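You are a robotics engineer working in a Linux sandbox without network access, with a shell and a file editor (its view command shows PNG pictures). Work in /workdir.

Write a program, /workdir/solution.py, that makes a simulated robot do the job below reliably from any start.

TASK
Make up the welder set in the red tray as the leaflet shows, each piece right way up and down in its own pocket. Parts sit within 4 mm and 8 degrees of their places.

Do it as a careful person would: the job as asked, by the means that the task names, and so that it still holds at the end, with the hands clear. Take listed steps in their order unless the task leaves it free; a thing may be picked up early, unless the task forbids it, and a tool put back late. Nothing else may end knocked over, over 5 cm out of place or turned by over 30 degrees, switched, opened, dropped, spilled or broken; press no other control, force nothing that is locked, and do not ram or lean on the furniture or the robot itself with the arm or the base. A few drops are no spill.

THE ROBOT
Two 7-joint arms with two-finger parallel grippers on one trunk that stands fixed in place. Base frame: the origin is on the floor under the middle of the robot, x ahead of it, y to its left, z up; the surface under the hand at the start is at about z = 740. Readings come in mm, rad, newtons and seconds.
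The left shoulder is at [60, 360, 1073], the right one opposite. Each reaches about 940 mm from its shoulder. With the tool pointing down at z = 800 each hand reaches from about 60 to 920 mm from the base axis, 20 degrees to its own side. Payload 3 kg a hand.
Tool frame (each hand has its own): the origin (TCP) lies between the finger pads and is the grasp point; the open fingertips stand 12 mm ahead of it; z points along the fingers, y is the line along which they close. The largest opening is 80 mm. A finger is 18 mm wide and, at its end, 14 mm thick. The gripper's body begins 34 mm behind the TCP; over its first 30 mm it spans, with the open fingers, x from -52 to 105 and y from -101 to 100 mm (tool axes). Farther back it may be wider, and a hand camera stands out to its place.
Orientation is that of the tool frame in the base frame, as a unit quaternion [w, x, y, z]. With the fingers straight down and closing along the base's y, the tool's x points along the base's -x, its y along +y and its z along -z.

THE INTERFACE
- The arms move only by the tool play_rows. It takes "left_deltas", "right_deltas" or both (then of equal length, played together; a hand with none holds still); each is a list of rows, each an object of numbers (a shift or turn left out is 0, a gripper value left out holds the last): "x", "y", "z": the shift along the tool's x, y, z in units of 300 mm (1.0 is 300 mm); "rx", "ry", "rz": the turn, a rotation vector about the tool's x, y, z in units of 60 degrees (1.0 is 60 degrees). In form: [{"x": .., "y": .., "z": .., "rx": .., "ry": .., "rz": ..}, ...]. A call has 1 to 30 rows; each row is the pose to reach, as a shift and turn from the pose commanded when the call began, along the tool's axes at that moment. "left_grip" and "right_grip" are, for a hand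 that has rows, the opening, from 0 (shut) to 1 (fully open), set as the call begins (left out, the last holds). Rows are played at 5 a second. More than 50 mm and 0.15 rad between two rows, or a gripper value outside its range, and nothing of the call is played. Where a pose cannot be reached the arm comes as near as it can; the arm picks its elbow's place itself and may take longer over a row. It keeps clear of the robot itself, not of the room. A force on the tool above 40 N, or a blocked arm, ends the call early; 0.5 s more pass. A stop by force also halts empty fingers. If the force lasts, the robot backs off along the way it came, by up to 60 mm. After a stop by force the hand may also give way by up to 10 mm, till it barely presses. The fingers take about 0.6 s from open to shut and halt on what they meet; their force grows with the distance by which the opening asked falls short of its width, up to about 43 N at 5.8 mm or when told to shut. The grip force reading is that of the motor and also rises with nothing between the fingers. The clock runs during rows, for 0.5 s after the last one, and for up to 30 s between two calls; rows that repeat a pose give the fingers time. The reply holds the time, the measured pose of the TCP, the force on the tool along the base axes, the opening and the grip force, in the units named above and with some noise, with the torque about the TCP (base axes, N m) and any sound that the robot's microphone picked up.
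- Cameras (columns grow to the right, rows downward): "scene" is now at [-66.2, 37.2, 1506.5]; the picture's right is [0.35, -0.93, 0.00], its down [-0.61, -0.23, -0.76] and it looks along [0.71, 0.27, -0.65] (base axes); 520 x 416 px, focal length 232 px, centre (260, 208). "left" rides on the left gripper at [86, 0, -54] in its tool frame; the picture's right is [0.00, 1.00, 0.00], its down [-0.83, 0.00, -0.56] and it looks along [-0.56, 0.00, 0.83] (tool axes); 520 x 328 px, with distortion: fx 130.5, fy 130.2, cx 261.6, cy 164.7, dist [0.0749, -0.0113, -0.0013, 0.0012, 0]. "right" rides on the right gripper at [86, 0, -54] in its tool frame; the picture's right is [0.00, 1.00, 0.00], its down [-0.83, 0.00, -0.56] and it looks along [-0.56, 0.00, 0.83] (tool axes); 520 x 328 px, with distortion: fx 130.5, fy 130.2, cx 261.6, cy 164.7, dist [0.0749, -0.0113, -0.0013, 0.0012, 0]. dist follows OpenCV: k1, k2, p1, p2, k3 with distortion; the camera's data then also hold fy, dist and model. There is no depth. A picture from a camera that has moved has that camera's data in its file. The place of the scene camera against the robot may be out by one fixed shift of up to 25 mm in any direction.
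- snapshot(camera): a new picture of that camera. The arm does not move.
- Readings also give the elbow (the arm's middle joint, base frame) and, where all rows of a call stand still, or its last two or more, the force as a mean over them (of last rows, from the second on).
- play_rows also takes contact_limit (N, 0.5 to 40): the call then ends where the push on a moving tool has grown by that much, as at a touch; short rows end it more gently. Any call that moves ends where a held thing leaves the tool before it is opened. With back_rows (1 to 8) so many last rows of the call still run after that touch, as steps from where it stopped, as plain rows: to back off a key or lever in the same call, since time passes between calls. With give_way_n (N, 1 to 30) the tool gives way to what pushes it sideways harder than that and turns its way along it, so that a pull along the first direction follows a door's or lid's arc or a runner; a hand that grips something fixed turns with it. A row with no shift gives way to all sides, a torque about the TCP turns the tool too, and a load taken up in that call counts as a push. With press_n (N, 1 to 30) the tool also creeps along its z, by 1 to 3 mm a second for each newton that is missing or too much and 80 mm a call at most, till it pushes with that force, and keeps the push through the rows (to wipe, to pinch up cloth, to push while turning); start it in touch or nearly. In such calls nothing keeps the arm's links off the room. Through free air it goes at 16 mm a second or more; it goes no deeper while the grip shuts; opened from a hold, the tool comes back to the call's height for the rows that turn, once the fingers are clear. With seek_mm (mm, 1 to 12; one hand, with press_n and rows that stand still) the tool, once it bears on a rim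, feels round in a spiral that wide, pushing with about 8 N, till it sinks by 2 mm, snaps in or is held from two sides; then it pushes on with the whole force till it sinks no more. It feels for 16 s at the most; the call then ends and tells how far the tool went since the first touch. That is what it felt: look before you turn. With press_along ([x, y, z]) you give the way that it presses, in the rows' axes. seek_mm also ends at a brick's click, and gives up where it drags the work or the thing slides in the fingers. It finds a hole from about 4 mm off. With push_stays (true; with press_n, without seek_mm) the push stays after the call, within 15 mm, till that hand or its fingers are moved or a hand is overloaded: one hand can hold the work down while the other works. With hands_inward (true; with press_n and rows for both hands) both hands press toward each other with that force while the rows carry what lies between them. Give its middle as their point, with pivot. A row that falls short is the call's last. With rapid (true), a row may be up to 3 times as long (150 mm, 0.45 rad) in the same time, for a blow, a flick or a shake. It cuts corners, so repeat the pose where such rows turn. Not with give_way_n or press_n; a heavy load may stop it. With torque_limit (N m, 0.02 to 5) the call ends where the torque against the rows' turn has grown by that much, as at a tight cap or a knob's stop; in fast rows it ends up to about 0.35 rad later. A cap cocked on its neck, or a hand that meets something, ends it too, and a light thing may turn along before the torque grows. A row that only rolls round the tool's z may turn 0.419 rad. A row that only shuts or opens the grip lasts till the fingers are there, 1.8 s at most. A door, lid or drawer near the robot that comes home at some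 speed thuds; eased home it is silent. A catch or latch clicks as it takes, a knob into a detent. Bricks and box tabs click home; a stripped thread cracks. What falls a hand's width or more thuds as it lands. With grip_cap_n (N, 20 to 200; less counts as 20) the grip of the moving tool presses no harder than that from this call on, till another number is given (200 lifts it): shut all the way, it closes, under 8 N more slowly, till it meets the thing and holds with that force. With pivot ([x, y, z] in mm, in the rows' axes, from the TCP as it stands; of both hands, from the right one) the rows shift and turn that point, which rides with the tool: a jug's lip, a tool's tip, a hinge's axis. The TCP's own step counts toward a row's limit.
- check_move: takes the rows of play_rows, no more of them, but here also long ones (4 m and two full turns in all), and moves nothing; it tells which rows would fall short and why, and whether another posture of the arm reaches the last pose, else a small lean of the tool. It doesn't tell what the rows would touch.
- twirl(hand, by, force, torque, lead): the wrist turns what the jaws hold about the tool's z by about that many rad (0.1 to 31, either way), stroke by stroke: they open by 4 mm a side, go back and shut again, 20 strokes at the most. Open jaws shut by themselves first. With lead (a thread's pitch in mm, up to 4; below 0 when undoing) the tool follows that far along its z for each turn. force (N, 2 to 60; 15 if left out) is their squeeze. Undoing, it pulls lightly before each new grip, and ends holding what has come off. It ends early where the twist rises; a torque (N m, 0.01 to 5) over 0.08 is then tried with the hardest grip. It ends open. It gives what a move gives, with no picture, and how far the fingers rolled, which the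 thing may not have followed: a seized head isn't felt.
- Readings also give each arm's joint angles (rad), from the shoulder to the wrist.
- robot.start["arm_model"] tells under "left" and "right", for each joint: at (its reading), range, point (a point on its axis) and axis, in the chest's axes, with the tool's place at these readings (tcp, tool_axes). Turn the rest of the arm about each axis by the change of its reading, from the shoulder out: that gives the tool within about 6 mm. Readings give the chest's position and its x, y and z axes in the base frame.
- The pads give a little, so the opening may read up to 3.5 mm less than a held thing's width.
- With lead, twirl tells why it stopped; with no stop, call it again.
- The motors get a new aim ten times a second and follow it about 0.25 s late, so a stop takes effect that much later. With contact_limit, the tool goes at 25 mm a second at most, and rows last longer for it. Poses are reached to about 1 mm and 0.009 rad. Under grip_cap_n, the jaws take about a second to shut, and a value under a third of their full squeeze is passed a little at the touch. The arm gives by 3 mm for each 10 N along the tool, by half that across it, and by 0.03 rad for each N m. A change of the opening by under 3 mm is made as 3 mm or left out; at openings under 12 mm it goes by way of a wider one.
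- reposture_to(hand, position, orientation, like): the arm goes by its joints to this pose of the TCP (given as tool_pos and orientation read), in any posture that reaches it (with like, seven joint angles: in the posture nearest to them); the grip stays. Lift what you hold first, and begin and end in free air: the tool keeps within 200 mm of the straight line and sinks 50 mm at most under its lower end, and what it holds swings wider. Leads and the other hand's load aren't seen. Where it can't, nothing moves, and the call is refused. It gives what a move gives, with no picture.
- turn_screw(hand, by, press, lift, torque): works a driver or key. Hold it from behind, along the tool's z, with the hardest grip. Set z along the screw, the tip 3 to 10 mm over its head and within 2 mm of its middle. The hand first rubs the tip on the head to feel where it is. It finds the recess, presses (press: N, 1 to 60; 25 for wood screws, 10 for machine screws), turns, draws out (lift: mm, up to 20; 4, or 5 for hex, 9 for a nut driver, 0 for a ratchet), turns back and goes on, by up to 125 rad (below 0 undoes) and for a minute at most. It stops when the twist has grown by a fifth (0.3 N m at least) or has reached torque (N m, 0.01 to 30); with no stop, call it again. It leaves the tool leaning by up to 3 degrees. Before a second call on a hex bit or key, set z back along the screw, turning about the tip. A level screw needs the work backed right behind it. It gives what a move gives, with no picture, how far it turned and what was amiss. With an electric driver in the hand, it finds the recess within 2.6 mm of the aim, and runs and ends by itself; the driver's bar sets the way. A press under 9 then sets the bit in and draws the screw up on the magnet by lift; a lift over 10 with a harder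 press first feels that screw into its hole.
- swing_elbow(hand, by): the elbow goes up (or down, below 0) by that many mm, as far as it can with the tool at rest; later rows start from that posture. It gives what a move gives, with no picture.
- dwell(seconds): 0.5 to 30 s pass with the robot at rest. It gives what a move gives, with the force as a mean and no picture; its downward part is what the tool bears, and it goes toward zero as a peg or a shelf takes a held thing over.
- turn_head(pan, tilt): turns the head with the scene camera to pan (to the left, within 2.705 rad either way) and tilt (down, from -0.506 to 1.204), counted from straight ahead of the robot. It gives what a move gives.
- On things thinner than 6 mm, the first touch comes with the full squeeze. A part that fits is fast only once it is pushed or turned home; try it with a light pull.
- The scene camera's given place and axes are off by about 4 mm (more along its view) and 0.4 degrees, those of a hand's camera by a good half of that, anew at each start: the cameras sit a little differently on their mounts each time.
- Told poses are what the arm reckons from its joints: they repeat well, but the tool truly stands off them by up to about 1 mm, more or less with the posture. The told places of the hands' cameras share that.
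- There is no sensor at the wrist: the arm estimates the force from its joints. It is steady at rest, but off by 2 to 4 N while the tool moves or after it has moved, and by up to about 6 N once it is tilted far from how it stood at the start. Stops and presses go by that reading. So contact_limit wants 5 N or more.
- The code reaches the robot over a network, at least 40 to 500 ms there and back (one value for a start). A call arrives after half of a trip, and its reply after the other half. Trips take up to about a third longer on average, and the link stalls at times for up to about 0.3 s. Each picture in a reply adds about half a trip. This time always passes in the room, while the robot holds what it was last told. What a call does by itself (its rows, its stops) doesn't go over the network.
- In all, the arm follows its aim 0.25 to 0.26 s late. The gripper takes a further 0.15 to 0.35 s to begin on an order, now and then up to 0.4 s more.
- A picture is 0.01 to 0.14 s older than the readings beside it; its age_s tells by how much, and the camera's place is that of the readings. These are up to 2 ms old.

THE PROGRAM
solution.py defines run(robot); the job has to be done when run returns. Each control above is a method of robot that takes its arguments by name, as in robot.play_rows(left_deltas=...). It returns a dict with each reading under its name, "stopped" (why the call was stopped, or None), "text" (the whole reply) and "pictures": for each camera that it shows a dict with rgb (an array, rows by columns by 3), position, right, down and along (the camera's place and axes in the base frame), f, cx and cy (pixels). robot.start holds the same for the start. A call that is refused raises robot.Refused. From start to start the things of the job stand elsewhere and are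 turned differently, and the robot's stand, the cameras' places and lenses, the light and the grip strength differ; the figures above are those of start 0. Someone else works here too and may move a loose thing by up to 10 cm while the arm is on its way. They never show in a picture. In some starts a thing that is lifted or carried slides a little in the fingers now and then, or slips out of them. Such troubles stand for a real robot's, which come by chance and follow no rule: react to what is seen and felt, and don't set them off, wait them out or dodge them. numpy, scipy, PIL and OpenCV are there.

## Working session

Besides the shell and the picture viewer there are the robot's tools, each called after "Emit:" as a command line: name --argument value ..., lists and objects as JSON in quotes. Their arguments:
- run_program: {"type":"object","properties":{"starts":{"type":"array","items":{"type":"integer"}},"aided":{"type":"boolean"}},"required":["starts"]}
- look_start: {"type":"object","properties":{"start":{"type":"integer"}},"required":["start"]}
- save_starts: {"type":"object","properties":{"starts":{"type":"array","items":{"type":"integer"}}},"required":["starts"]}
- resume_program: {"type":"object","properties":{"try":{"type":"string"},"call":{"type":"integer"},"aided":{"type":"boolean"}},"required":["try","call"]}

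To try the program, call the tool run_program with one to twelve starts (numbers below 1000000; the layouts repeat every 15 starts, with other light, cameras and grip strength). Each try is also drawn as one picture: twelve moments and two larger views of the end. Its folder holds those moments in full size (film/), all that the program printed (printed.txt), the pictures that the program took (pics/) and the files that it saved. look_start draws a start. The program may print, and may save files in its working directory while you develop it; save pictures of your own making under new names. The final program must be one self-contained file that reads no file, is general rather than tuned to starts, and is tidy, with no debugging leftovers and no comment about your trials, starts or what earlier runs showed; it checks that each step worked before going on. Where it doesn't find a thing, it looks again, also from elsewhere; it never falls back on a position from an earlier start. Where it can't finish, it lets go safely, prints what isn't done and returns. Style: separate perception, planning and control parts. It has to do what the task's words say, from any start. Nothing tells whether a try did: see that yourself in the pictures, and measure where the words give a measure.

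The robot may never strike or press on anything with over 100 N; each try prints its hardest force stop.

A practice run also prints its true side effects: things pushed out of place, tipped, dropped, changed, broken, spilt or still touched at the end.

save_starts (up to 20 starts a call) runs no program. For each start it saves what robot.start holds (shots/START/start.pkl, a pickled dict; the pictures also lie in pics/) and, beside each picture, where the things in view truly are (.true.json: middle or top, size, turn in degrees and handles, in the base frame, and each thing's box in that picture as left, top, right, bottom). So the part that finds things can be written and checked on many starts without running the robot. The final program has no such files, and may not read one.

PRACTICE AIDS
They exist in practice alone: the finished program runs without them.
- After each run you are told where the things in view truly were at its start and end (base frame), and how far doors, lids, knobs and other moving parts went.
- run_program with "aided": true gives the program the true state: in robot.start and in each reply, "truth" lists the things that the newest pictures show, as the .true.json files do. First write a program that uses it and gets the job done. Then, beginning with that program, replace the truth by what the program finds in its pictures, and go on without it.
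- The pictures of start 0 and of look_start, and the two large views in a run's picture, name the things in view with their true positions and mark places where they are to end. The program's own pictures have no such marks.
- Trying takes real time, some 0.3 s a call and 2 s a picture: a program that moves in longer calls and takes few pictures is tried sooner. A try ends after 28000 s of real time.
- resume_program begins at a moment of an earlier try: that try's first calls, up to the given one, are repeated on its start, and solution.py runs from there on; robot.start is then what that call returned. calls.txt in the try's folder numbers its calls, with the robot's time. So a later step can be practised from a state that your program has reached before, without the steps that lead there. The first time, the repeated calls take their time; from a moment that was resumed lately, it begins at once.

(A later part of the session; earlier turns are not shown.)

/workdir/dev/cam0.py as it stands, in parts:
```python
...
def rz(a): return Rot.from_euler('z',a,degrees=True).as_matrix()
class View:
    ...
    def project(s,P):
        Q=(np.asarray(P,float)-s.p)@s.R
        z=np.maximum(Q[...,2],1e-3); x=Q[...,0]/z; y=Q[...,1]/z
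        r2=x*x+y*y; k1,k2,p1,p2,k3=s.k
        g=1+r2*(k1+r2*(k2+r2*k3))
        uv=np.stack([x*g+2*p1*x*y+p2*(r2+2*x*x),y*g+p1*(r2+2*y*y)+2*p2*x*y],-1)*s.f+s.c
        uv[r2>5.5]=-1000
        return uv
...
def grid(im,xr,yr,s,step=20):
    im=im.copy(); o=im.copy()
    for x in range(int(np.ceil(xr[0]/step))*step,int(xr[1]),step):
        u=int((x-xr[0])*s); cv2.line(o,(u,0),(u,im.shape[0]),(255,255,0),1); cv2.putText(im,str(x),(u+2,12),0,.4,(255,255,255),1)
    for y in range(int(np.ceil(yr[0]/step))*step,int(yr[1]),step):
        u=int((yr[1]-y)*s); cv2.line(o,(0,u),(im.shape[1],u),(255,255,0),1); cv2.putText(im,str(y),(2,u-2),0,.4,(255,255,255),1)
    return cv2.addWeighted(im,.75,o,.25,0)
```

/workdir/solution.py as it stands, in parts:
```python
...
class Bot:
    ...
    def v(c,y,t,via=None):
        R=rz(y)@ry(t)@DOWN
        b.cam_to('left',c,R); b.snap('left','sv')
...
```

View /workdir/v/m1.png

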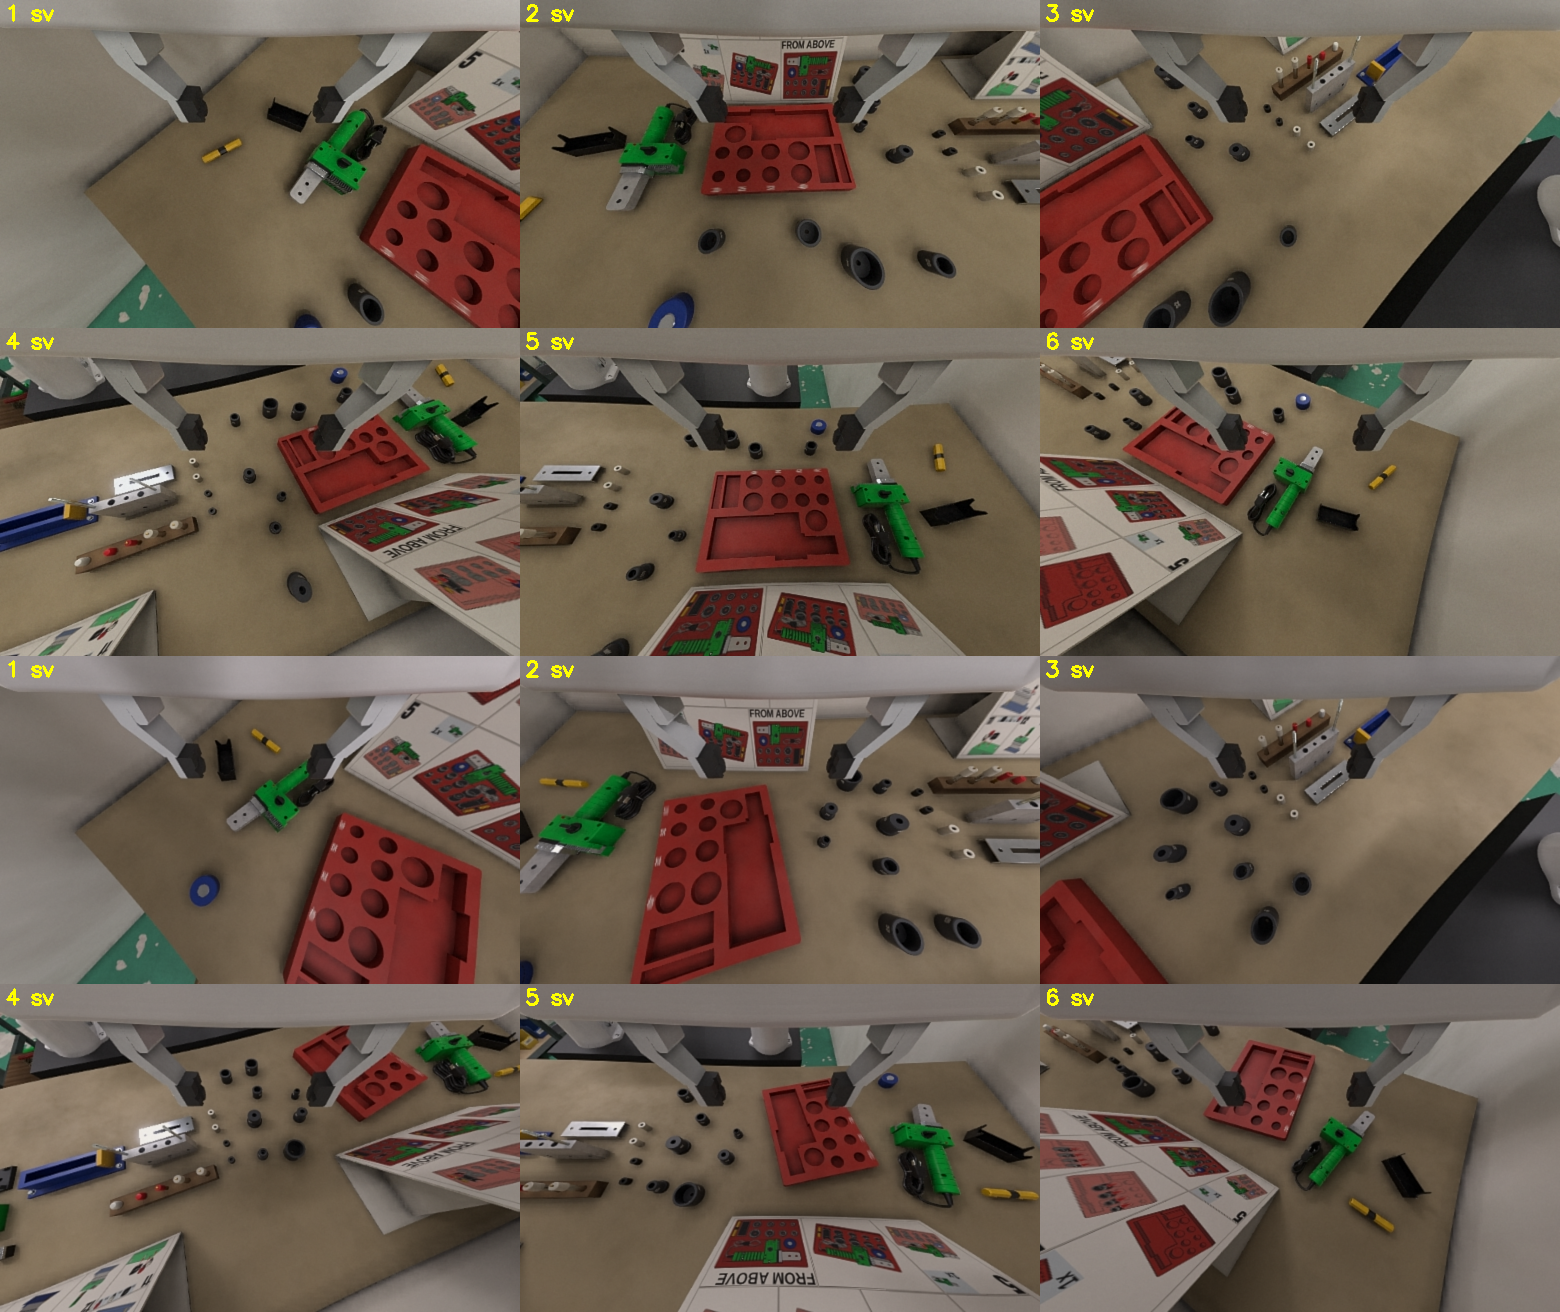

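Emit:
run_program --starts '[0,3,4,5,7,8,9,10,11,12,13,14]' --aided true

```text
start 0: the program ran to its end; ended at 33 s after 16 calls; force stops 0; side effects: none; picture: runs/007_start0/film.png
truly, at the start (base frame, mm): moulded set tray middle [610.0, 371.0, 752.0], turned -89.0 degrees; twenty millimetre socket die middle [726.0, -5.0, 754.0], turned 95.0 degrees; twenty millimetre spigot die middle [435.0, 377.0, 755.0], turned -40.0 degrees; twenty-five millimetre socket die middle [528.0, 54.0, 755.0], turned -78.0 degrees; twenty-five millimetre spigot die middle [817.0, 91.0, 756.0], turned 130.0 degrees; thirty-two millimetre socket die middle [666.0, 155.0, 756.0], turned -28.0 degrees; thirty-two millimetre spigot die middle [433.0, 227.0, 757.0], turned -45.0 degrees; forty millimetre socket die middle [447.0, 108.0, 758.0], turned -118.0 degrees; forty millimetre spigot die middle [499.0, -17.0, 759.0], turned 162.0 degrees; tested pipe welder middle [743.0, 669.0, 768.0], turned -1.0 degrees; welder stand middle [456.0, 745.0, 759.0], turned -58.0 degrees; wax marker middle [785.0, 796.0, 748.0], turned -86.0 degrees; round tape measure middle [350.0, 475.0, 751.0], turned -47.0 degrees; ceramic spacer middle [500.0, -95.0, 752.0], turned -90.0 degrees; ceramic spacer middle [552.0, -95.0, 752.0], turned -90.0 degrees; short spacer middle [605.0, -80.0, 747.0], turned -90.0 degrees
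truly, at the end (base frame, mm): moulded set tray middle [610.0, 371.0, 752.0], turned -89.0 degrees; twenty millimetre socket die middle [726.0, -5.0, 754.0], turned 95.0 degrees; twenty millimetre spigot die middle [435.0, 377.0, 755.0], turned -40.0 degrees; twenty-five millimetre socket die middle [528.0, 54.0, 755.0], turned -78.0 degrees; twenty-five millimetre spigot die middle [817.0, 91.0, 756.0], turned 130.0 degrees; thirty-two millimetre socket die middle [666.0, 155.0, 756.0], turned -28.0 degrees; thirty-two millimetre spigot die middle [433.0, 227.0, 757.0], turned -45.0 degrees; forty millimetre socket die middle [447.0, 108.0, 758.0], turned -118.0 degrees; forty millimetre spigot die middle [499.0, -17.0, 759.0], turned 162.0 degrees; tested pipe welder middle [743.0, 669.0, 768.0], turned -1.0 degrees; welder stand middle [456.0, 745.0, 759.0], turned -58.0 degrees; wax marker middle [785.0, 796.0, 748.0], turned -86.0 degrees; round tape measure middle [350.0, 475.0, 751.0], turned -47.0 degrees; mounting flange middle [515.0, -655.0, 747.0], turned -90.0 degrees; heat shield middle [510.0, -225.0, 747.0], turned -90.0 degrees

start 3: the program ran to its end; ended at 29 s after 16 calls; force stops 0; side effects: none; picture: runs/007_start3/film.png
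truly, at the start (base frame, mm): moulded set tray middle [616.0, 384.0, 752.0], turned -84.0 degrees; twenty millimetre socket die middle [624.0, 127.0, 754.0], turned 46.0 degrees; twenty millimetre spigot die middle [770.0, 7.0, 755.0], turned 81.0 degrees; twenty-five millimetre socket die middle [435.0, 144.0, 755.0], turned 53.0 degrees; twenty-five millimetre spigot die middle [687.0, 117.0, 756.0], turned -83.0 degrees; thirty-two millimetre socket die middle [679.0, 41.0, 756.0], turned -166.0 degrees; thirty-two millimetre spigot die middle [347.0, 116.0, 757.0], turned 76.0 degrees; forty millimetre socket die middle [517.0, 94.0, 758.0], turned -157.0 degrees; forty millimetre spigot die middle [541.0, -17.0, 759.0], turned 48.0 degrees; tested pipe welder middle [620.0, 630.0, 768.0], turned 0.0 degrees; welder stand middle [570.0, 756.0, 759.0], turned -18.0 degrees; wax marker middle [657.0, 858.0, 748.0], turned -76.0 degrees; round tape measure middle [403.0, 485.0, 751.0], turned 62.0 degrees; ceramic spacer middle [552.0, -95.0, 752.0], turned -90.0 degrees; ceramic spacer middle [500.0, -95.0, 752.0], turned -90.0 degrees; short spacer middle [605.0, -80.0, 747.0], turned -90.0 degrees
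truly, at the end (base frame, mm): moulded set tray middle [616.0, 384.0, 752.0], turned -84.0 degrees; twenty millimetre socket die middle [624.0, 127.0, 754.0], turned 46.0 degrees; twenty millimetre spigot die middle [770.0, 7.0, 755.0], turned 81.0 degrees; twenty-five millimetre socket die middle [435.0, 144.0, 755.0], turned 53.0 degrees; twenty-five millimetre spigot die middle [687.0, 117.0, 756.0], turned -83.0 degrees; thirty-two millimetre socket die middle [679.0, 41.0, 756.0], turned -166.0 degrees; thirty-two millimetre spigot die middle [347.0, 116.0, 757.0], turned 76.0 degrees; forty millimetre socket die middle [517.0, 94.0, 758.0], turned -157.0 degrees; forty millimetre spigot die middle [541.0, -17.0, 759.0], turned 48.0 degrees; tested pipe welder middle [620.0, 630.0, 768.0], turned 0.0 degrees; welder stand middle [570.0, 756.0, 759.0], turned -18.0 degrees; wax marker middle [657.0, 858.0, 748.0], turned -76.0 degrees; round tape measure middle [403.0, 485.0, 751.0], turned 62.0 degrees; mounting flange middle [515.0, -655.0, 747.0], turned -90.0 degrees; heat shield middle [510.0, -225.0, 747.0], turned -90.0 degrees

start 4: the program ran to its end; ended at 32 s after 16 calls; force stops 0; side effects: none; picture: runs/007_start4/film.png
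truly, at the start (base frame, mm): moulded set tray middle [604.0, 359.0, 752.0], turned -100.0 degrees; twenty millimetre socket die middle [806.0, 93.0, 754.0], turned 45.0 degrees; twenty millimetre spigot die middle [402.0, 218.0, 755.0], turned 157.0 degrees; twenty-five millimetre socket die middle [402.0, 61.0, 755.0], turned -16.0 degrees; twenty-five millimetre spigot die middle [744.0, 56.0, 756.0], turned 166.0 degrees; thirty-two millimetre socket die middle [590.0, 92.0, 756.0], turned 147.0 degrees; thirty-two millimetre spigot die middle [585.0, -3.0, 757.0], turned -139.0 degrees; forty millimetre socket die middle [305.0, 344.0, 758.0], turned 45.0 degrees; forty millimetre spigot die middle [496.0, 52.0, 759.0], turned -121.0 degrees; tested pipe welder middle [543.0, 628.0, 768.0], turned 2.0 degrees; welder stand middle [645.0, 780.0, 759.0], turned -69.0 degrees; wax marker middle [680.0, 857.0, 748.0], turned 96.0 degrees; round tape measure middle [487.0, 841.0, 751.0], turned 87.0 degrees; short spacer middle [605.0, -80.0, 747.0], turned -90.0 degrees; short spacer middle [657.0, -80.0, 747.0], turned -90.0 degrees; ceramic spacer middle [552.0, -95.0, 752.0], turned -90.0 degrees
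truly, at the end (base frame, mm): moulded set tray middle [604.0, 359.0, 752.0], turned -100.0 degrees; twenty millimetre socket die middle [806.0, 93.0, 754.0], turned 45.0 degrees; twenty millimetre spigot die middle [402.0, 218.0, 755.0], turned 157.0 degrees; twenty-five millimetre socket die middle [402.0, 61.0, 755.0], turned -16.0 degrees; twenty-five millimetre spigot die middle [744.0, 56.0, 756.0], turned 166.0 degrees; thirty-two millimetre socket die middle [590.0, 92.0, 756.0], turned 147.0 degrees; thirty-two millimetre spigot die middle [585.0, -3.0, 757.0], turned -139.0 degrees; forty millimetre socket die middle [305.0, 344.0, 758.0], turned 45.0 degrees; forty millimetre spigot die middle [496.0, 52.0, 759.0], turned -121.0 degrees; tested pipe welder middle [543.0, 628.0, 768.0], turned 2.0 degrees; welder stand middle [645.0, 780.0, 759.0], turned -69.0 degrees; wax marker middle [680.0, 857.0, 748.0], turned 96.0 degrees; round tape measure middle [487.0, 841.0, 751.0], turned 87.0 degrees; mounting flange middle [515.0, -655.0, 747.0], turned -90.0 degrees; heat shield middle [510.0, -225.0, 747.0], turned -90.0 degrees

start 5: the program ran to its end; ended at 31 s after 16 calls; force stops 0; side effects: none; picture: runs/007_start5/film.png
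truly, at the start (base frame, mm): moulded set tray middle [619.0, 361.0, 752.0], turned -84.0 degrees; twenty millimetre socket die middle [584.0, 94.0, 754.0], turned 68.0 degrees; twenty millimetre spigot die middle [415.0, 227.0, 755.0], turned 131.0 degrees; twenty-five millimetre socket die middle [355.0, 313.0, 755.0], turned 121.0 degrees; twenty-five millimetre spigot die middle [833.0, 76.0, 756.0], turned 101.0 degrees; thirty-two millimetre socket die middle [600.0, 27.0, 756.0], turned 105.0 degrees; thirty-two millimetre spigot die middle [452.0, 71.0, 757.0], turned 113.0 degrees; forty millimetre socket die middle [694.0, 141.0, 758.0], turned 0.0 degrees; forty millimetre spigot die middle [710.0, 67.0, 759.0], turned -20.0 degrees; tested pipe welder middle [609.0, 631.0, 768.0], turned 7.0 degrees; welder stand middle [576.0, 778.0, 759.0], turned -28.0 degrees; wax marker middle [712.0, 787.0, 748.0], turned 151.0 degrees; round tape measure middle [382.0, 577.0, 751.0], turned 118.0 degrees; short spacer middle [605.0, -80.0, 747.0], turned -90.0 degrees; short spacer middle [657.0, -80.0, 747.0], turned -90.0 degrees; cartridge heater middle [675.0, -144.0, 776.0], turned -90.0 degrees
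truly, at the end (base frame, mm): moulded set tray middle [619.0, 361.0, 752.0], turned -84.0 degrees; twenty millimetre socket die middle [584.0, 94.0, 754.0], turned 68.0 degrees; twenty millimetre spigot die middle [415.0, 227.0, 755.0], turned 131.0 degrees; twenty-five millimetre socket die middle [355.0, 313.0, 755.0], turned 121.0 degrees; twenty-five millimetre spigot die middle [833.0, 76.0, 756.0], turned 101.0 degrees; thirty-two millimetre socket die middle [600.0, 27.0, 756.0], turned 105.0 degrees; thirty-two millimetre spigot die middle [452.0, 71.0, 757.0], turned 113.0 degrees; forty millimetre socket die middle [694.0, 141.0, 758.0], turned 0.0 degrees; forty millimetre spigot die middle [710.0, 67.0, 759.0], turned -20.0 degrees; tested pipe welder middle [609.0, 631.0, 768.0], turned 7.0 degrees; welder stand middle [576.0, 778.0, 759.0], turned -28.0 degrees; wax marker middle [712.0, 787.0, 748.0], turned 151.0 degrees; round tape measure middle [382.0, 577.0, 751.0], turned 118.0 degrees; mounting flange middle [515.0, -655.0, 747.0], turned -90.0 degrees; heat shield middle [510.0, -225.0, 747.0], turned -90.0 degrees

start 7: the program ran to its end; ended at 26 s after 16 calls; force stops 0; side effects: none; picture: runs/007_start7/film.png
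truly, at the start (base frame, mm): moulded set tray middle [540.0, 411.0, 752.0], turned -170.0 degrees; twenty millimetre socket die middle [555.0, 134.0, 754.0], turned 141.0 degrees; twenty millimetre spigot die middle [613.0, 36.0, 755.0], turned -142.0 degrees; twenty-five millimetre socket die middle [625.0, 151.0, 755.0], turned -14.0 degrees; twenty-five millimetre spigot die middle [347.0, 152.0, 756.0], turned -111.0 degrees; thirty-two millimetre socket die middle [715.0, -11.0, 756.0], turned 125.0 degrees; thirty-two millimetre spigot die middle [519.0, -46.0, 757.0], turned 21.0 degrees; forty millimetre socket die middle [865.0, 62.0, 758.0], turned 4.0 degrees; forty millimetre spigot die middle [552.0, 215.0, 759.0], turned -165.0 degrees; tested pipe welder middle [711.0, 773.0, 768.0], turned -101.0 degrees; welder stand middle [293.0, 671.0, 759.0], turned -21.0 degrees; wax marker middle [425.0, 738.0, 748.0], turned -120.0 degrees; round tape measure middle [291.0, 510.0, 751.0], turned -165.0 degrees; ceramic spacer middle [500.0, -95.0, 752.0], turned -90.0 degrees; ceramic spacer middle [552.0, -95.0, 752.0], turned -90.0 degrees; short spacer middle [605.0, -80.0, 747.0], turned -90.0 degrees
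truly, at the end (base frame, mm): moulded set tray middle [540.0, 411.0, 752.0], turned -170.0 degrees; twenty millimetre socket die middle [555.0, 134.0, 754.0], turned 141.0 degrees; twenty millimetre spigot die middle [613.0, 36.0, 755.0], turned -142.0 degrees; twenty-five millimetre socket die middle [625.0, 151.0, 755.0], turned -14.0 degrees; twenty-five millimetre spigot die middle [347.0, 152.0, 756.0], turned -111.0 degrees; thirty-two millimetre socket die middle [715.0, -11.0, 756.0], turned 125.0 degrees; thirty-two millimetre spigot die middle [519.0, -46.0, 757.0], turned 21.0 degrees; forty millimetre socket die middle [865.0, 62.0, 758.0], turned 4.0 degrees; forty millimetre spigot die middle [552.0, 215.0, 759.0], turned -165.0 degrees; tested pipe welder middle [711.0, 773.0, 768.0], turned -101.0 degrees; welder stand middle [293.0, 671.0, 759.0], turned -21.0 degrees; wax marker middle [425.0, 738.0, 748.0], turned -120.0 degrees; round tape measure middle [291.0, 510.0, 751.0], turned -165.0 degrees; mounting flange middle [515.0, -655.0, 747.0], turned -90.0 degrees; heat shield middle [510.0, -225.0, 747.0], turned -90.0 degrees

start 8: the program ran to its end; ended at 28 s after 16 calls; force stops 0; side effects: none; picture: runs/007_start8/film.png
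truly, at the start (base frame, mm): moulded set tray middle [654.0, 424.0, 752.0], turned -87.0 degrees; twenty millimetre socket die middle [720.0, 112.0, 754.0], turned -171.0 degrees; twenty millimetre spigot die middle [705.0, 15.0, 755.0], turned 116.0 degrees; twenty-five millimetre socket die middle [574.0, 88.0, 755.0], turned 118.0 degrees; twenty-five millimetre spigot die middle [853.0, 113.0, 756.0], turned 129.0 degrees; thirty-two millimetre socket die middle [565.0, 177.0, 756.0], turned -101.0 degrees; thirty-two millimetre spigot die middle [646.0, 148.0, 757.0], turned -20.0 degrees; forty millimetre socket die middle [372.0, 294.0, 758.0], turned 110.0 degrees; forty millimetre spigot die middle [784.0, 157.0, 759.0], turned 27.0 degrees; tested pipe welder middle [647.0, 668.0, 768.0], turned 2.0 degrees; welder stand middle [630.0, 866.0, 759.0], turned 91.0 degrees; wax marker middle [866.0, 724.0, 748.0], turned -87.0 degrees; round tape measure middle [348.0, 603.0, 751.0], turned 48.0 degrees; short spacer middle [655.0, -30.0, 747.0], turned -90.0 degrees; cartridge heater middle [725.0, -94.0, 776.0], turned -90.0 degrees; ceramic spacer middle [602.0, -45.0, 752.0], turned -90.0 degrees
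truly, at the end (base frame, mm): moulded set tray middle [654.0, 424.0, 752.0], turned -87.0 degrees; twenty millimetre socket die middle [720.0, 112.0, 754.0], turned -171.0 degrees; twenty millimetre spigot die middle [705.0, 15.0, 755.0], turned 116.0 degrees; twenty-five millimetre socket die middle [574.0, 88.0, 755.0], turned 118.0 degrees; twenty-five millimetre spigot die middle [853.0, 113.0, 756.0], turned 129.0 degrees; thirty-two millimetre socket die middle [565.0, 177.0, 756.0], turned -101.0 degrees; thirty-two millimetre spigot die middle [646.0, 148.0, 757.0], turned -20.0 degrees; forty millimetre socket die middle [372.0, 294.0, 758.0], turned 110.0 degrees; forty millimetre spigot die middle [784.0, 157.0, 759.0], turned 27.0 degrees; tested pipe welder middle [647.0, 668.0, 768.0], turned 2.0 degrees; welder stand middle [630.0, 866.0, 759.0], turned 91.0 degrees; wax marker middle [866.0, 724.0, 748.0], turned -87.0 degrees; round tape measure middle [348.0, 603.0, 751.0], turned 48.0 degrees; mounting flange middle [565.0, -605.0, 747.0], turned -90.0 degrees

start 9: the program ran to its end; ended at 25 s after 16 calls; force stops 0; side effects: none; picture: runs/007_start9/film.png
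truly, at the start (base frame, mm): moulded set tray middle [600.0, 412.0, 752.0], turned -92.0 degrees; twenty millimetre socket die middle [707.0, 198.0, 754.0], turned 171.0 degrees; twenty millimetre spigot die middle [809.0, 73.0, 755.0], turned -139.0 degrees; twenty-five millimetre socket die middle [677.0, 135.0, 755.0], turned -69.0 degrees; twenty-five millimetre spigot die middle [518.0, 107.0, 756.0], turned 131.0 degrees; thirty-two millimetre socket die middle [323.0, 52.0, 756.0], turned 125.0 degrees; thirty-two millimetre spigot die middle [427.0, 62.0, 757.0], turned -122.0 degrees; forty millimetre socket die middle [404.0, 261.0, 758.0], turned -176.0 degrees; forty millimetre spigot die middle [573.0, 198.0, 759.0], turned -94.0 degrees; tested pipe welder middle [607.0, 655.0, 768.0], turned -3.0 degrees; welder stand middle [573.0, 846.0, 759.0], turned 14.0 degrees; wax marker middle [762.0, 827.0, 748.0], turned -51.0 degrees; round tape measure middle [309.0, 489.0, 751.0], turned -94.0 degrees; cartridge heater middle [675.0, -94.0, 776.0], turned -90.0 degrees; ceramic spacer middle [552.0, -45.0, 752.0], turned -90.0 degrees; short spacer middle [605.0, -30.0, 747.0], turned -90.0 degrees
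truly, at the end (base frame, mm): moulded set tray middle [600.0, 412.0, 752.0], turned -92.0 degrees; twenty millimetre socket die middle [707.0, 198.0, 754.0], turned 171.0 degrees; twenty millimetre spigot die middle [809.0, 73.0, 755.0], turned -139.0 degrees; twenty-five millimetre socket die middle [677.0, 135.0, 755.0], turned -69.0 degrees; twenty-five millimetre spigot die middle [518.0, 107.0, 756.0], turned 131.0 degrees; thirty-two millimetre socket die middle [323.0, 52.0, 756.0], turned 125.0 degrees; thirty-two millimetre spigot die middle [427.0, 62.0, 757.0], turned -122.0 degrees; forty millimetre socket die middle [404.0, 261.0, 758.0], turned -176.0 degrees; forty millimetre spigot die middle [573.0, 198.0, 759.0], turned -94.0 degrees; tested pipe welder middle [607.0, 655.0, 768.0], turned -3.0 degrees; welder stand middle [573.0, 846.0, 759.0], turned 14.0 degrees; wax marker middle [762.0, 827.0, 748.0], turned -51.0 degrees; round tape measure middle [309.0, 489.0, 751.0], turned -94.0 degrees; mounting flange middle [515.0, -605.0, 747.0], turned -90.0 degrees

start 10: the program ran to its end; ended at 34 s after 16 calls; force stops 0; side effects: none; picture: runs/007_start10/film.png
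truly, at the start (base frame, mm): moulded set tray middle [627.0, 347.0, 752.0], turned -93.0 degrees; twenty millimetre socket die middle [294.0, 96.0, 754.0], turned -34.0 degrees; twenty millimetre spigot die middle [495.0, 17.0, 755.0], turned 73.0 degrees; twenty-five millimetre socket die middle [410.0, 102.0, 755.0], turned 172.0 degrees; twenty-five millimetre spigot die middle [424.0, 208.0, 756.0], turned 74.0 degrees; thirty-two millimetre socket die middle [681.0, 115.0, 756.0], turned 16.0 degrees; thirty-two millimetre spigot die middle [537.0, 76.0, 757.0], turned 10.0 degrees; forty millimetre socket die middle [853.0, 18.0, 758.0], turned -142.0 degrees; forty millimetre spigot die middle [622.0, 5.0, 759.0], turned 123.0 degrees; tested pipe welder middle [606.0, 600.0, 768.0], turned 1.0 degrees; welder stand middle [799.0, 705.0, 759.0], turned -77.0 degrees; wax marker middle [495.0, 733.0, 748.0], turned -28.0 degrees; round tape measure middle [400.0, 614.0, 751.0], turned -8.0 degrees; ceramic spacer middle [500.0, -95.0, 752.0], turned -90.0 degrees; ceramic spacer middle [552.0, -95.0, 752.0], turned -90.0 degrees; short spacer middle [605.0, -80.0, 747.0], turned -90.0 degrees
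truly, at the end (base frame, mm): moulded set tray middle [627.0, 347.0, 752.0], turned -93.0 degrees; twenty millimetre socket die middle [294.0, 96.0, 754.0], turned -34.0 degrees; twenty millimetre spigot die middle [495.0, 17.0, 755.0], turned 73.0 degrees; twenty-five millimetre socket die middle [410.0, 102.0, 755.0], turned 172.0 degrees; twenty-five millimetre spigot die middle [424.0, 208.0, 756.0], turned 74.0 degrees; thirty-two millimetre socket die middle [681.0, 115.0, 756.0], turned 16.0 degrees; thirty-two millimetre spigot die middle [537.0, 76.0, 757.0], turned 10.0 degrees; forty millimetre socket die middle [853.0, 18.0, 758.0], turned -142.0 degrees; forty millimetre spigot die middle [622.0, 5.0, 759.0], turned 123.0 degrees; tested pipe welder middle [606.0, 600.0, 768.0], turned 1.0 degrees; welder stand middle [799.0, 705.0, 759.0], turned -77.0 degrees; wax marker middle [495.0, 733.0, 748.0], turned -28.0 degrees; round tape measure middle [400.0, 614.0, 751.0], turned -8.0 degrees; mounting flange middle [515.0, -655.0, 747.0], turned -90.0 degrees; heat shield middle [510.0, -225.0, 747.0], turned -90.0 degrees

start 11: the program ran to its end; ended at 32 s after 16 calls; force stops 0; side effects: none; picture: runs/007_start11/film.png
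truly, at the start (base frame, mm): moulded set tray middle [627.0, 346.0, 752.0], turned -93.0 degrees; twenty millimetre socket die middle [664.0, 116.0, 754.0], turned 104.0 degrees; twenty millimetre spigot die middle [351.0, 151.0, 755.0], turned -34.0 degrees; twenty-five millimetre socket die middle [520.0, 39.0, 755.0], turned 33.0 degrees; twenty-five millimetre spigot die middle [775.0, 108.0, 756.0], turned 153.0 degrees; thirty-two millimetre socket die middle [780.0, -11.0, 756.0], turned 134.0 degrees; thirty-two millimetre spigot die middle [448.0, 194.0, 757.0], turned -28.0 degrees; forty millimetre socket die middle [533.0, -43.0, 758.0], turned 5.0 degrees; forty millimetre spigot die middle [411.0, 105.0, 759.0], turned -95.0 degrees; tested pipe welder middle [598.0, 619.0, 768.0], turned -179.0 degrees; welder stand middle [520.0, 829.0, 759.0], turned 17.0 degrees; wax marker middle [781.0, 809.0, 748.0], turned 4.0 degrees; round tape measure middle [398.0, 445.0, 751.0], turned -149.0 degrees; short spacer middle [605.0, -80.0, 747.0], turned -90.0 degrees; ceramic spacer middle [552.0, -95.0, 752.0], turned -90.0 degrees; short spacer middle [657.0, -80.0, 747.0], turned -90.0 degrees
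truly, at the end (base frame, mm): moulded set tray middle [627.0, 346.0, 752.0], turned -93.0 degrees; twenty millimetre socket die middle [664.0, 116.0, 754.0], turned 104.0 degrees; twenty millimetre spigot die middle [351.0, 151.0, 755.0], turned -34.0 degrees; twenty-five millimetre socket die middle [520.0, 39.0, 755.0], turned 33.0 degrees; twenty-five millimetre spigot die middle [775.0, 108.0, 756.0], turned 153.0 degrees; thirty-two millimetre socket die middle [780.0, -11.0, 756.0], turned 134.0 degrees; thirty-two millimetre spigot die middle [448.0, 194.0, 757.0], turned -28.0 degrees; forty millimetre socket die middle [533.0, -43.0, 758.0], turned 5.0 degrees; forty millimetre spigot die middle [411.0, 105.0, 759.0], turned -95.0 degrees; tested pipe welder middle [598.0, 619.0, 768.0], turned -179.0 degrees; welder stand middle [520.0, 829.0, 759.0], turned 17.0 degrees; wax marker middle [781.0, 809.0, 748.0], turned 4.0 degrees; round tape measure middle [398.0, 445.0, 751.0], turned -149.0 degrees; mounting flange middle [515.0, -655.0, 747.0], turned -90.0 degrees; heat shield middle [510.0, -225.0, 747.0], turned -90.0 degrees

start 12: the program ran to its end; ended at 30 s after 16 calls; force stops 0; side effects: none; picture: runs/007_start12/film.png
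truly, at the start (base frame, mm): moulded set tray middle [620.0, 366.0, 752.0], turned -93.0 degrees; twenty millimetre socket die middle [806.0, 70.0, 754.0], turned -109.0 degrees; twenty millimetre spigot die middle [423.0, 186.0, 755.0], turned 167.0 degrees; twenty-five millimetre socket die middle [452.0, 16.0, 755.0], turned -80.0 degrees; twenty-five millimetre spigot die middle [694.0, 2.0, 756.0], turned 69.0 degrees; thirty-two millimetre socket die middle [316.0, 279.0, 756.0], turned -125.0 degrees; thirty-two millimetre spigot die middle [481.0, 156.0, 757.0], turned 11.0 degrees; forty millimetre socket die middle [702.0, 112.0, 758.0], turned 46.0 degrees; forty millimetre spigot die middle [597.0, 104.0, 759.0], turned 41.0 degrees; tested pipe welder middle [599.0, 640.0, 768.0], turned 1.0 degrees; welder stand middle [672.0, 866.0, 759.0], turned -93.0 degrees; wax marker middle [774.0, 798.0, 748.0], turned -147.0 degrees; round tape measure middle [607.0, 788.0, 751.0], turned 32.0 degrees; short spacer middle [605.0, -80.0, 747.0], turned -90.0 degrees; ceramic spacer middle [552.0, -95.0, 752.0], turned -90.0 degrees; cartridge heater middle [675.0, -144.0, 776.0], turned -90.0 degrees
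truly, at the end (base frame, mm): moulded set tray middle [620.0, 366.0, 752.0], turned -93.0 degrees; twenty millimetre socket die middle [806.0, 70.0, 754.0], turned -109.0 degrees; twenty millimetre spigot die middle [423.0, 186.0, 755.0], turned 167.0 degrees; twenty-five millimetre socket die middle [452.0, 16.0, 755.0], turned -80.0 degrees; twenty-five millimetre spigot die middle [694.0, 2.0, 756.0], turned 69.0 degrees; thirty-two millimetre socket die middle [316.0, 279.0, 756.0], turned -125.0 degrees; thirty-two millimetre spigot die middle [481.0, 156.0, 757.0], turned 11.0 degrees; forty millimetre socket die middle [702.0, 112.0, 758.0], turned 46.0 degrees; forty millimetre spigot die middle [597.0, 104.0, 759.0], turned 41.0 degrees; tested pipe welder middle [599.0, 640.0, 768.0], turned 1.0 degrees; welder stand middle [672.0, 866.0, 759.0], turned -93.0 degrees; wax marker middle [774.0, 798.0, 748.0], turned -147.0 degrees; round tape measure middle [607.0, 788.0, 751.0], turned 32.0 degrees; mounting flange middle [515.0, -655.0, 747.0], turned -90.0 degrees; heat shield middle [510.0, -225.0, 747.0], turned -90.0 degrees

start 13: the program ran to its end; ended at 28 s after 16 calls; force stops 0; side effects: none; picture: runs/007_start13/film.png
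truly, at the start (base frame, mm): moulded set tray middle [555.0, 380.0, 752.0], turned -86.0 degrees; twenty millimetre socket die middle [719.0, -38.0, 754.0], turned -110.0 degrees; twenty millimetre spigot die middle [329.0, 269.0, 755.0], turned 1.0 degrees; twenty-five millimetre socket die middle [678.0, 150.0, 755.0], turned -149.0 degrees; twenty-five millimetre spigot die middle [599.0, -27.0, 756.0], turned -67.0 degrees; thirty-two millimetre socket die middle [653.0, 46.0, 756.0], turned 163.0 degrees; thirty-two millimetre spigot die middle [448.0, 63.0, 757.0], turned -127.0 degrees; forty millimetre socket die middle [443.0, -24.0, 758.0], turned -87.0 degrees; forty millimetre spigot die middle [527.0, 93.0, 759.0], turned 41.0 degrees; tested pipe welder middle [620.0, 630.0, 768.0], turned 0.0 degrees; welder stand middle [533.0, 798.0, 759.0], turned 163.0 degrees; wax marker middle [666.0, 768.0, 748.0], turned 36.0 degrees; round tape measure middle [401.0, 647.0, 751.0], turned 126.0 degrees; ceramic spacer middle [500.0, -95.0, 752.0], turned -90.0 degrees; ceramic spacer middle [552.0, -95.0, 752.0], turned -90.0 degrees; short spacer middle [605.0, -80.0, 747.0], turned -90.0 degrees
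truly, at the end (base frame, mm): moulded set tray middle [555.0, 380.0, 752.0], turned -86.0 degrees; twenty millimetre socket die middle [719.0, -38.0, 754.0], turned -110.0 degrees; twenty millimetre spigot die middle [329.0, 269.0, 755.0], turned 1.0 degrees; twenty-five millimetre socket die middle [678.0, 150.0, 755.0], turned -149.0 degrees; twenty-five millimetre spigot die middle [599.0, -27.0, 756.0], turned -67.0 degrees; thirty-two millimetre socket die middle [653.0, 46.0, 756.0], turned 163.0 degrees; thirty-two millimetre spigot die middle [448.0, 63.0, 757.0], turned -127.0 degrees; forty millimetre socket die middle [443.0, -24.0, 758.0], turned -87.0 degrees; forty millimetre spigot die middle [527.0, 93.0, 759.0], turned 41.0 degrees; tested pipe welder middle [620.0, 630.0, 768.0], turned 0.0 degrees; welder stand middle [533.0, 798.0, 759.0], turned 163.0 degrees; wax marker middle [666.0, 768.0, 748.0], turned 36.0 degrees; round tape measure middle [401.0, 647.0, 751.0], turned 126.0 degrees; mounting flange middle [515.0, -655.0, 747.0], turned -90.0 degrees; heat shield middle [510.0, -225.0, 747.0], turned -90.0 degrees

start 14: the program ran to its end; ended at 23 s after 16 calls; force stops 0; side effects: none; picture: runs/007_start14/film.png
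truly, at the start (base frame, mm): moulded set tray middle [577.0, 388.0, 752.0], turned -91.0 degrees; twenty millimetre socket die middle [660.0, 89.0, 754.0], turned 72.0 degrees; twenty millimetre spigot die middle [710.0, 9.0, 755.0], turned 107.0 degrees; twenty-five millimetre socket die middle [585.0, 135.0, 755.0], turned -76.0 degrees; twenty-five millimetre spigot die middle [516.0, 186.0, 756.0], turned 74.0 degrees; thirty-two millimetre socket die middle [809.0, 56.0, 756.0], turned 10.0 degrees; thirty-two millimetre spigot die middle [631.0, 24.0, 757.0], turned 76.0 degrees; forty millimetre socket die middle [328.0, 331.0, 758.0], turned 49.0 degrees; forty millimetre spigot die middle [734.0, 96.0, 759.0], turned -87.0 degrees; tested pipe welder middle [731.0, 684.0, 768.0], turned 177.0 degrees; welder stand middle [827.0, 784.0, 759.0], turned -89.0 degrees; wax marker middle [563.0, 785.0, 748.0], turned 75.0 degrees; round tape measure middle [397.0, 709.0, 751.0], turned 142.0 degrees; mounting flange middle [515.0, -655.0, 747.0], turned -90.0 degrees; large heating plate middle [585.0, -225.0, 805.0], turned -90.0 degrees; heat shield middle [510.0, -225.0, 747.0], turned -90.0 degrees
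truly, at the end (base frame, mm): moulded set tray middle [577.0, 388.0, 752.0], turned -91.0 degrees; twenty millimetre socket die middle [660.0, 89.0, 754.0], turned 72.0 degrees; twenty millimetre spigot die middle [710.0, 9.0, 755.0], turned 107.0 degrees; twenty-five millimetre socket die middle [585.0, 135.0, 755.0], turned -76.0 degrees; twenty-five millimetre spigot die middle [516.0, 186.0, 756.0], turned 74.0 degrees; thirty-two millimetre socket die middle [809.0, 56.0, 756.0], turned 10.0 degrees; thirty-two millimetre spigot die middle [631.0, 24.0, 757.0], turned 76.0 degrees; forty millimetre socket die middle [328.0, 331.0, 758.0], turned 49.0 degrees; forty millimetre spigot die middle [734.0, 96.0, 759.0], turned -87.0 degrees; tested pipe welder middle [731.0, 684.0, 768.0], turned 177.0 degrees; welder stand middle [827.0, 784.0, 759.0], turned -89.0 degrees; wax marker middle [563.0, 785.0, 748.0], turned 75.0 degrees; round tape measure middle [397.0, 709.0, 751.0], turned 142.0 degrees; mounting flange middle [515.0, -655.0, 747.0], turned -90.0 degrees; heat shield middle [510.0, -225.0, 747.0], turned -90.0 degrees
```

```bash
cd /workdir; cat > /tmp/o.py <<'E'
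import pickle,glob
out={}
for s in range(15):
    d=glob.glob(f'runs/00[67]_start{s}')[0]
    L=pickle.load(open(d+'/log.pkl','rb'))
    T={}
    for l in L:
        for t in l[3].get('truth',[]): T[(t['name'],tuple(t['centre']))]=t
    out[s]=(L,list(T.values()))
    print(s,[(t['centre'],t['size'],t['yaw']) for t in T.values() if 'leaf' in t['name']],open(d+'/printed.txt').read()[:200])
pickle.dump(out,open('dev/survey.pkl','wb'))
E
python3 /tmp/o.py
```

```text
0 [([859.0, 373.0, 873.0], [420.0, 193.0, 265.0], -88.0)] 
1 [([878.0, 426.0, 873.0], [420.0, 193.0, 265.0], -89.0)] 
2 [([834.0, 503.0, 873.0], [420.0, 193.0, 265.0], -90.0)] 
3 [([877.0, 377.0, 873.0], [420.0, 193.0, 265.0], -91.0)] 
4 [([870.0, 385.0, 873.0], [420.0, 193.0, 265.0], -90.0)] 
5 [([874.0, 370.0, 873.0], [420.0, 193.0, 265.0], -90.0)] 
6 [([844.0, 360.0, 873.0], [420.0, 193.0, 265.0], -90.0)] 
7 [([861.0, 350.0, 873.0], [420.0, 193.0, 265.0], -92.0)] 
8 [([924.0, 420.0, 873.0], [420.0, 193.0, 265.0], -90.0)] 
9 [([868.0, 415.0, 873.0], [420.0, 193.0, 265.0], -91.0)] 
10 [([875.0, 398.0, 873.0], [420.0, 193.0, 265.0], -91.0)] 
11 [([879.0, 359.0, 873.0], [420.0, 193.0, 265.0], -90.0)] 
12 [([874.0, 380.0, 873.0], [420.0, 193.0, 265.0], -91.0)] 
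13 [([879.0, 343.0, 873.0], [420.0, 193.0, 265.0], -90.0)] 
14 [([849.0, 372.0, 873.0], [420.0, 193.0, 265.0], -84.0)] 
```

```bash
cd /workdir
cat > /tmp/o.py <<'E'
import sys; sys.path.insert(0,'dev')
from cam0 import *
S=pickle.load(open('dev/survey.pkl','rb'))
np.set_printoptions(precision=2,suppress=True,linewidth=200)
def col(v,P):
    uv=v.project(np.array(P,float)[None])[0]
    if not(5<uv[0]<515 and 5<uv[1]<190): return None
    return cv2.getRectSubPix(v.rgb,(3,3),tuple(uv)).reshape(-1,3).mean(0)
for s,(L,T) in S.items():
    T={t['name']:t for t in T}; vs=[View(l[2]) for l in L[1:7]]
    tb=np.array([np.median(v.rgb[10:150,150:370].reshape(-1,3),0) for v in vs]); t=np.median(tb,0)
    out=[]
    for n,off in [('moulded set tray',[-50,-57,12]),('round tape measure',[18,0,9]),('wax marker',[0,28,5]),('tested pipe welder',[-30,25,15]),('tested pipe welder',[-90,22,3]),('forty millimetre spigot die',[14,0,19]),('welder stand',[0,0,-10])]:
        c=[col(v,np.array(T[n]['centre'])+rz(T[n]['yaw'])@off) for v in vs]; c=[a for a in c if a is not None]
        out.append(np.median(c,0)/t if c else None)
    print(s,t,tb[:,0],*out, L[1][2]['f'],L[1][2]['dist'][:2])
E
python3 /tmp/o.py
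```

```text
0 [138.5 125.5 103. ] [139. 138. 141. 145. 113. 118.] [1.03 0.41 0.46] [0.26 0.44 1.24] [1.36 1.2  0.31] [0.08 1.07 0.46] [1.11 1.24 1.56] [0.51 0.58 0.75] [0.12 0.13 0.18] 130.5 [ 0.07 -0.01]
1 [107.   92.5  69.5] [110. 104. 116. 112.  86. 102.] [1.07 0.42 0.47] [0.26 0.45 1.34] [1.57 1.4  0.48] [0.08 1.25 0.51] [1.13 1.25 1.59] [0.44 0.5  0.66] [0.15 0.15 0.18] 130.5 [ 0.07 -0.01]
2 [104.  83.  66.] [102. 113. 106. 107. 101.  89.] [1.1  0.45 0.52] [0.26 0.45 1.25] [1.36 1.29 0.4 ] [0.09 1.25 0.53] [1.18 1.41 1.77] [0.54 0.63 0.79] [0.1  0.11 0.13] 130.5 [ 0.07 -0.01]
3 [138.5 120.5  97.5] [134. 143. 152. 143. 111. 122.] [1.04 0.42 0.48] [0.43 0.61 1.42] [1.31 1.15 0.32] [0.09 1.17 0.5 ] [1.09 1.2  1.48] [0.53 0.6  0.79] [0.15 0.16 0.21] 130.5 [ 0.07 -0.01]
4 [112.5  93.5  67.5] [108. 122. 117. 123. 106. 106.] [1.07 0.41 0.48] [0.57 0.66 1.2 ] [1.33 1.18 0.53] [0.07 1.22 0.51] [1.29 1.43 1.89] [0.81 0.84 0.96] [0.07 0.05 0.07] 130.5 [ 0.07 -0.01]
5 [139.5 118.5  92. ] [137. 142. 148. 155. 114. 115.] [1.09 0.44 0.5 ] [0.51 0.69 1.52] [1.3  1.15 0.31] [0.09 1.14 0.51] [1.09 1.2  1.49] [0.49 0.53 0.64] [0.12 0.14 0.18] 130.5 [ 0.07 -0.01]
6 [144. 126.  99.] [146. 141. 156. 153. 142. 128.] [1.1  0.46 0.51] [0.38 0.53 1.24] [1.35 1.21 0.34] [0.08 1.22 0.53] [1.27 1.42 1.8 ] [0.49 0.55 0.7 ] [0.13 0.14 0.17] 130.5 [ 0.07 -0.01]
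7 [118.5  97.   76.5] [106. 136. 129. 125. 112. 106.] [1.01 0.4  0.46] None [1.57 1.45 0.46] [0.07 1.14 0.48] [1.02 1.18 1.47] [0.55 0.64 0.86] [0.17 0.2  0.26] 130.5 [ 0.07 -0.01]
8 [122.  111.   91.5] [121. 133. 125. 123. 112. 100.] [1.01 0.4  0.44] [0.41 0.6  1.5 ] [1.21 1.06 0.26] [0.07 1.22 0.52] [1.18 1.32 1.65] [0.48 0.52 0.63] [0.12 0.13 0.17] 130.5 [ 0.07 -0.01]
9 [121.5 104.   81. ] [122. 133. 128. 121. 111. 109.] [1.18 0.47 0.53] None [1.49 1.29 0.33] [0.09 1.25 0.54] [1.21 1.34 1.72] [0.54 0.6  0.75] [0.14 0.14 0.18] 130.5 [ 0.07 -0.01]
10 [121.5 101.5  75.5] [120. 146. 123. 138. 110. 114.] [1.17 0.48 0.55] [0.57 0.77 1.74] [1.58 1.4  0.42] [0.09 1.31 0.57] [1.34 1.49 1.89] [0.59 0.66 0.85] [0.17 0.17 0.19] 130.5 [ 0.07 -0.01]
11 [135.5 111.   86.5] [126. 138. 146. 161. 127. 133.] [1.1  0.47 0.53] [0.26 0.44 1.26] [1.43 1.27 0.32] [0.08 1.15 0.49] [1.1  1.21 1.5 ] [0.56 0.62 0.8 ] [0.14 0.15 0.18] 130.5 [ 0.07 -0.01]
12 [127.5 109.5  80. ] [128. 127. 138. 146. 113. 119.] [1.13 0.44 0.5 ] [0.33 0.53 1.3 ] [1.65 1.45 0.42] [0.1  1.25 0.55] [1.23 1.36 1.74] [0.46 0.51 0.64] [0.16 0.17 0.2 ] 130.5 [ 0.07 -0.01]
13 [117.5  98.5  80. ] [123. 121. 114. 133. 104. 111.] [1.1  0.46 0.54] [0.46 0.67 1.62] [1.28 1.15 0.38] [0.09 1.28 0.58] [1.13 1.28 1.61] [0.54 0.62 0.83] [0.14 0.15 0.2 ] 130.5 [ 0.07 -0.01]
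14 [114.  100.5  80. ] [111. 124. 116. 124. 110. 112.] [1.04 0.41 0.47] [0.32 0.51 1.46] [1.55 1.38 0.52] [0.07 1.24 0.54] [1.09 1.24 1.56] [0.47 0.52 0.64] [0.17 0.19 0.24] 130.5 [ 0.07 -0.01]
```

```bash
cd /workdir; cat > /tmp/o.py <<'E'
import sys; sys.path.insert(0,'dev')
from cam0 import *
cal=pickle.load(open('dev/cal.pkl','rb'))
L0=pickle.load(open('runs/004_start0/log.pkl','rb'))
v=View(L0[19][2],cal[1][3:])
# tool pose of that view
Rt=rz(122)@np.diag([-1.,1,-1]); pt=v.p0-Rt@[86.2,0,-54.1]
ims=[]
for x in (9,-9):
    Y,Z=np.meshgrid(np.arange(20,110,1/8),np.arange(-50,20,1/8))
    uv=v.project(np.stack([0*Y+x,Y,Z],-1)@Rt.T+pt).astype(np.float32)
    im=cv2.remap(v.rgb[...,::-1].copy(),uv[...,0],uv[...,1],cv2.INTER_CUBIC)
    ims.append(grid(cv2.convertScaleAbs(im,alpha=1.3),(20,110),(-20,50),8,10))
a=np.hstack(ims)
# stand side view and end view
def plane(v,o,yaw,f,ur,vr,s=7):
    U,V=np.meshgrid(np.arange(ur[0],ur[1],1/s),np.arange(vr[1],vr[0],-1/s))
    uv=v.project(np.stack(f(U,V),-1)@rz(yaw).T+[o[0],o[1],740]).astype(np.float32)
    im=cv2.remap(v.rgb[...,::-1].copy(),uv[...,0],uv[...,1],cv2.INTER_CUBIC)
    return grid((255*(im/255.)**.5).astype(np.uint8),ur,vr,s,10)
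b=plane(View(L0[18][2],cal[1][3:]),(456,745),-58,lambda u,w:(0*u+20,u,w),(-60,60),(-10,60))
c=plane(View(L0[16][2],cal[1][3:]),(456,745),-58,lambda u,w:(u,0*u+48,w),(-42,43),(-10,60))
b=np.hstack([b,c]); b=cv2.copyMakeBorder(b,0,0,0,a.shape[1]-b.shape[1],0)
cv2.imwrite('v/m1.png',np.vstack([a,b]))
E
python3 /tmp/o.py
```

```text
(no output)
```

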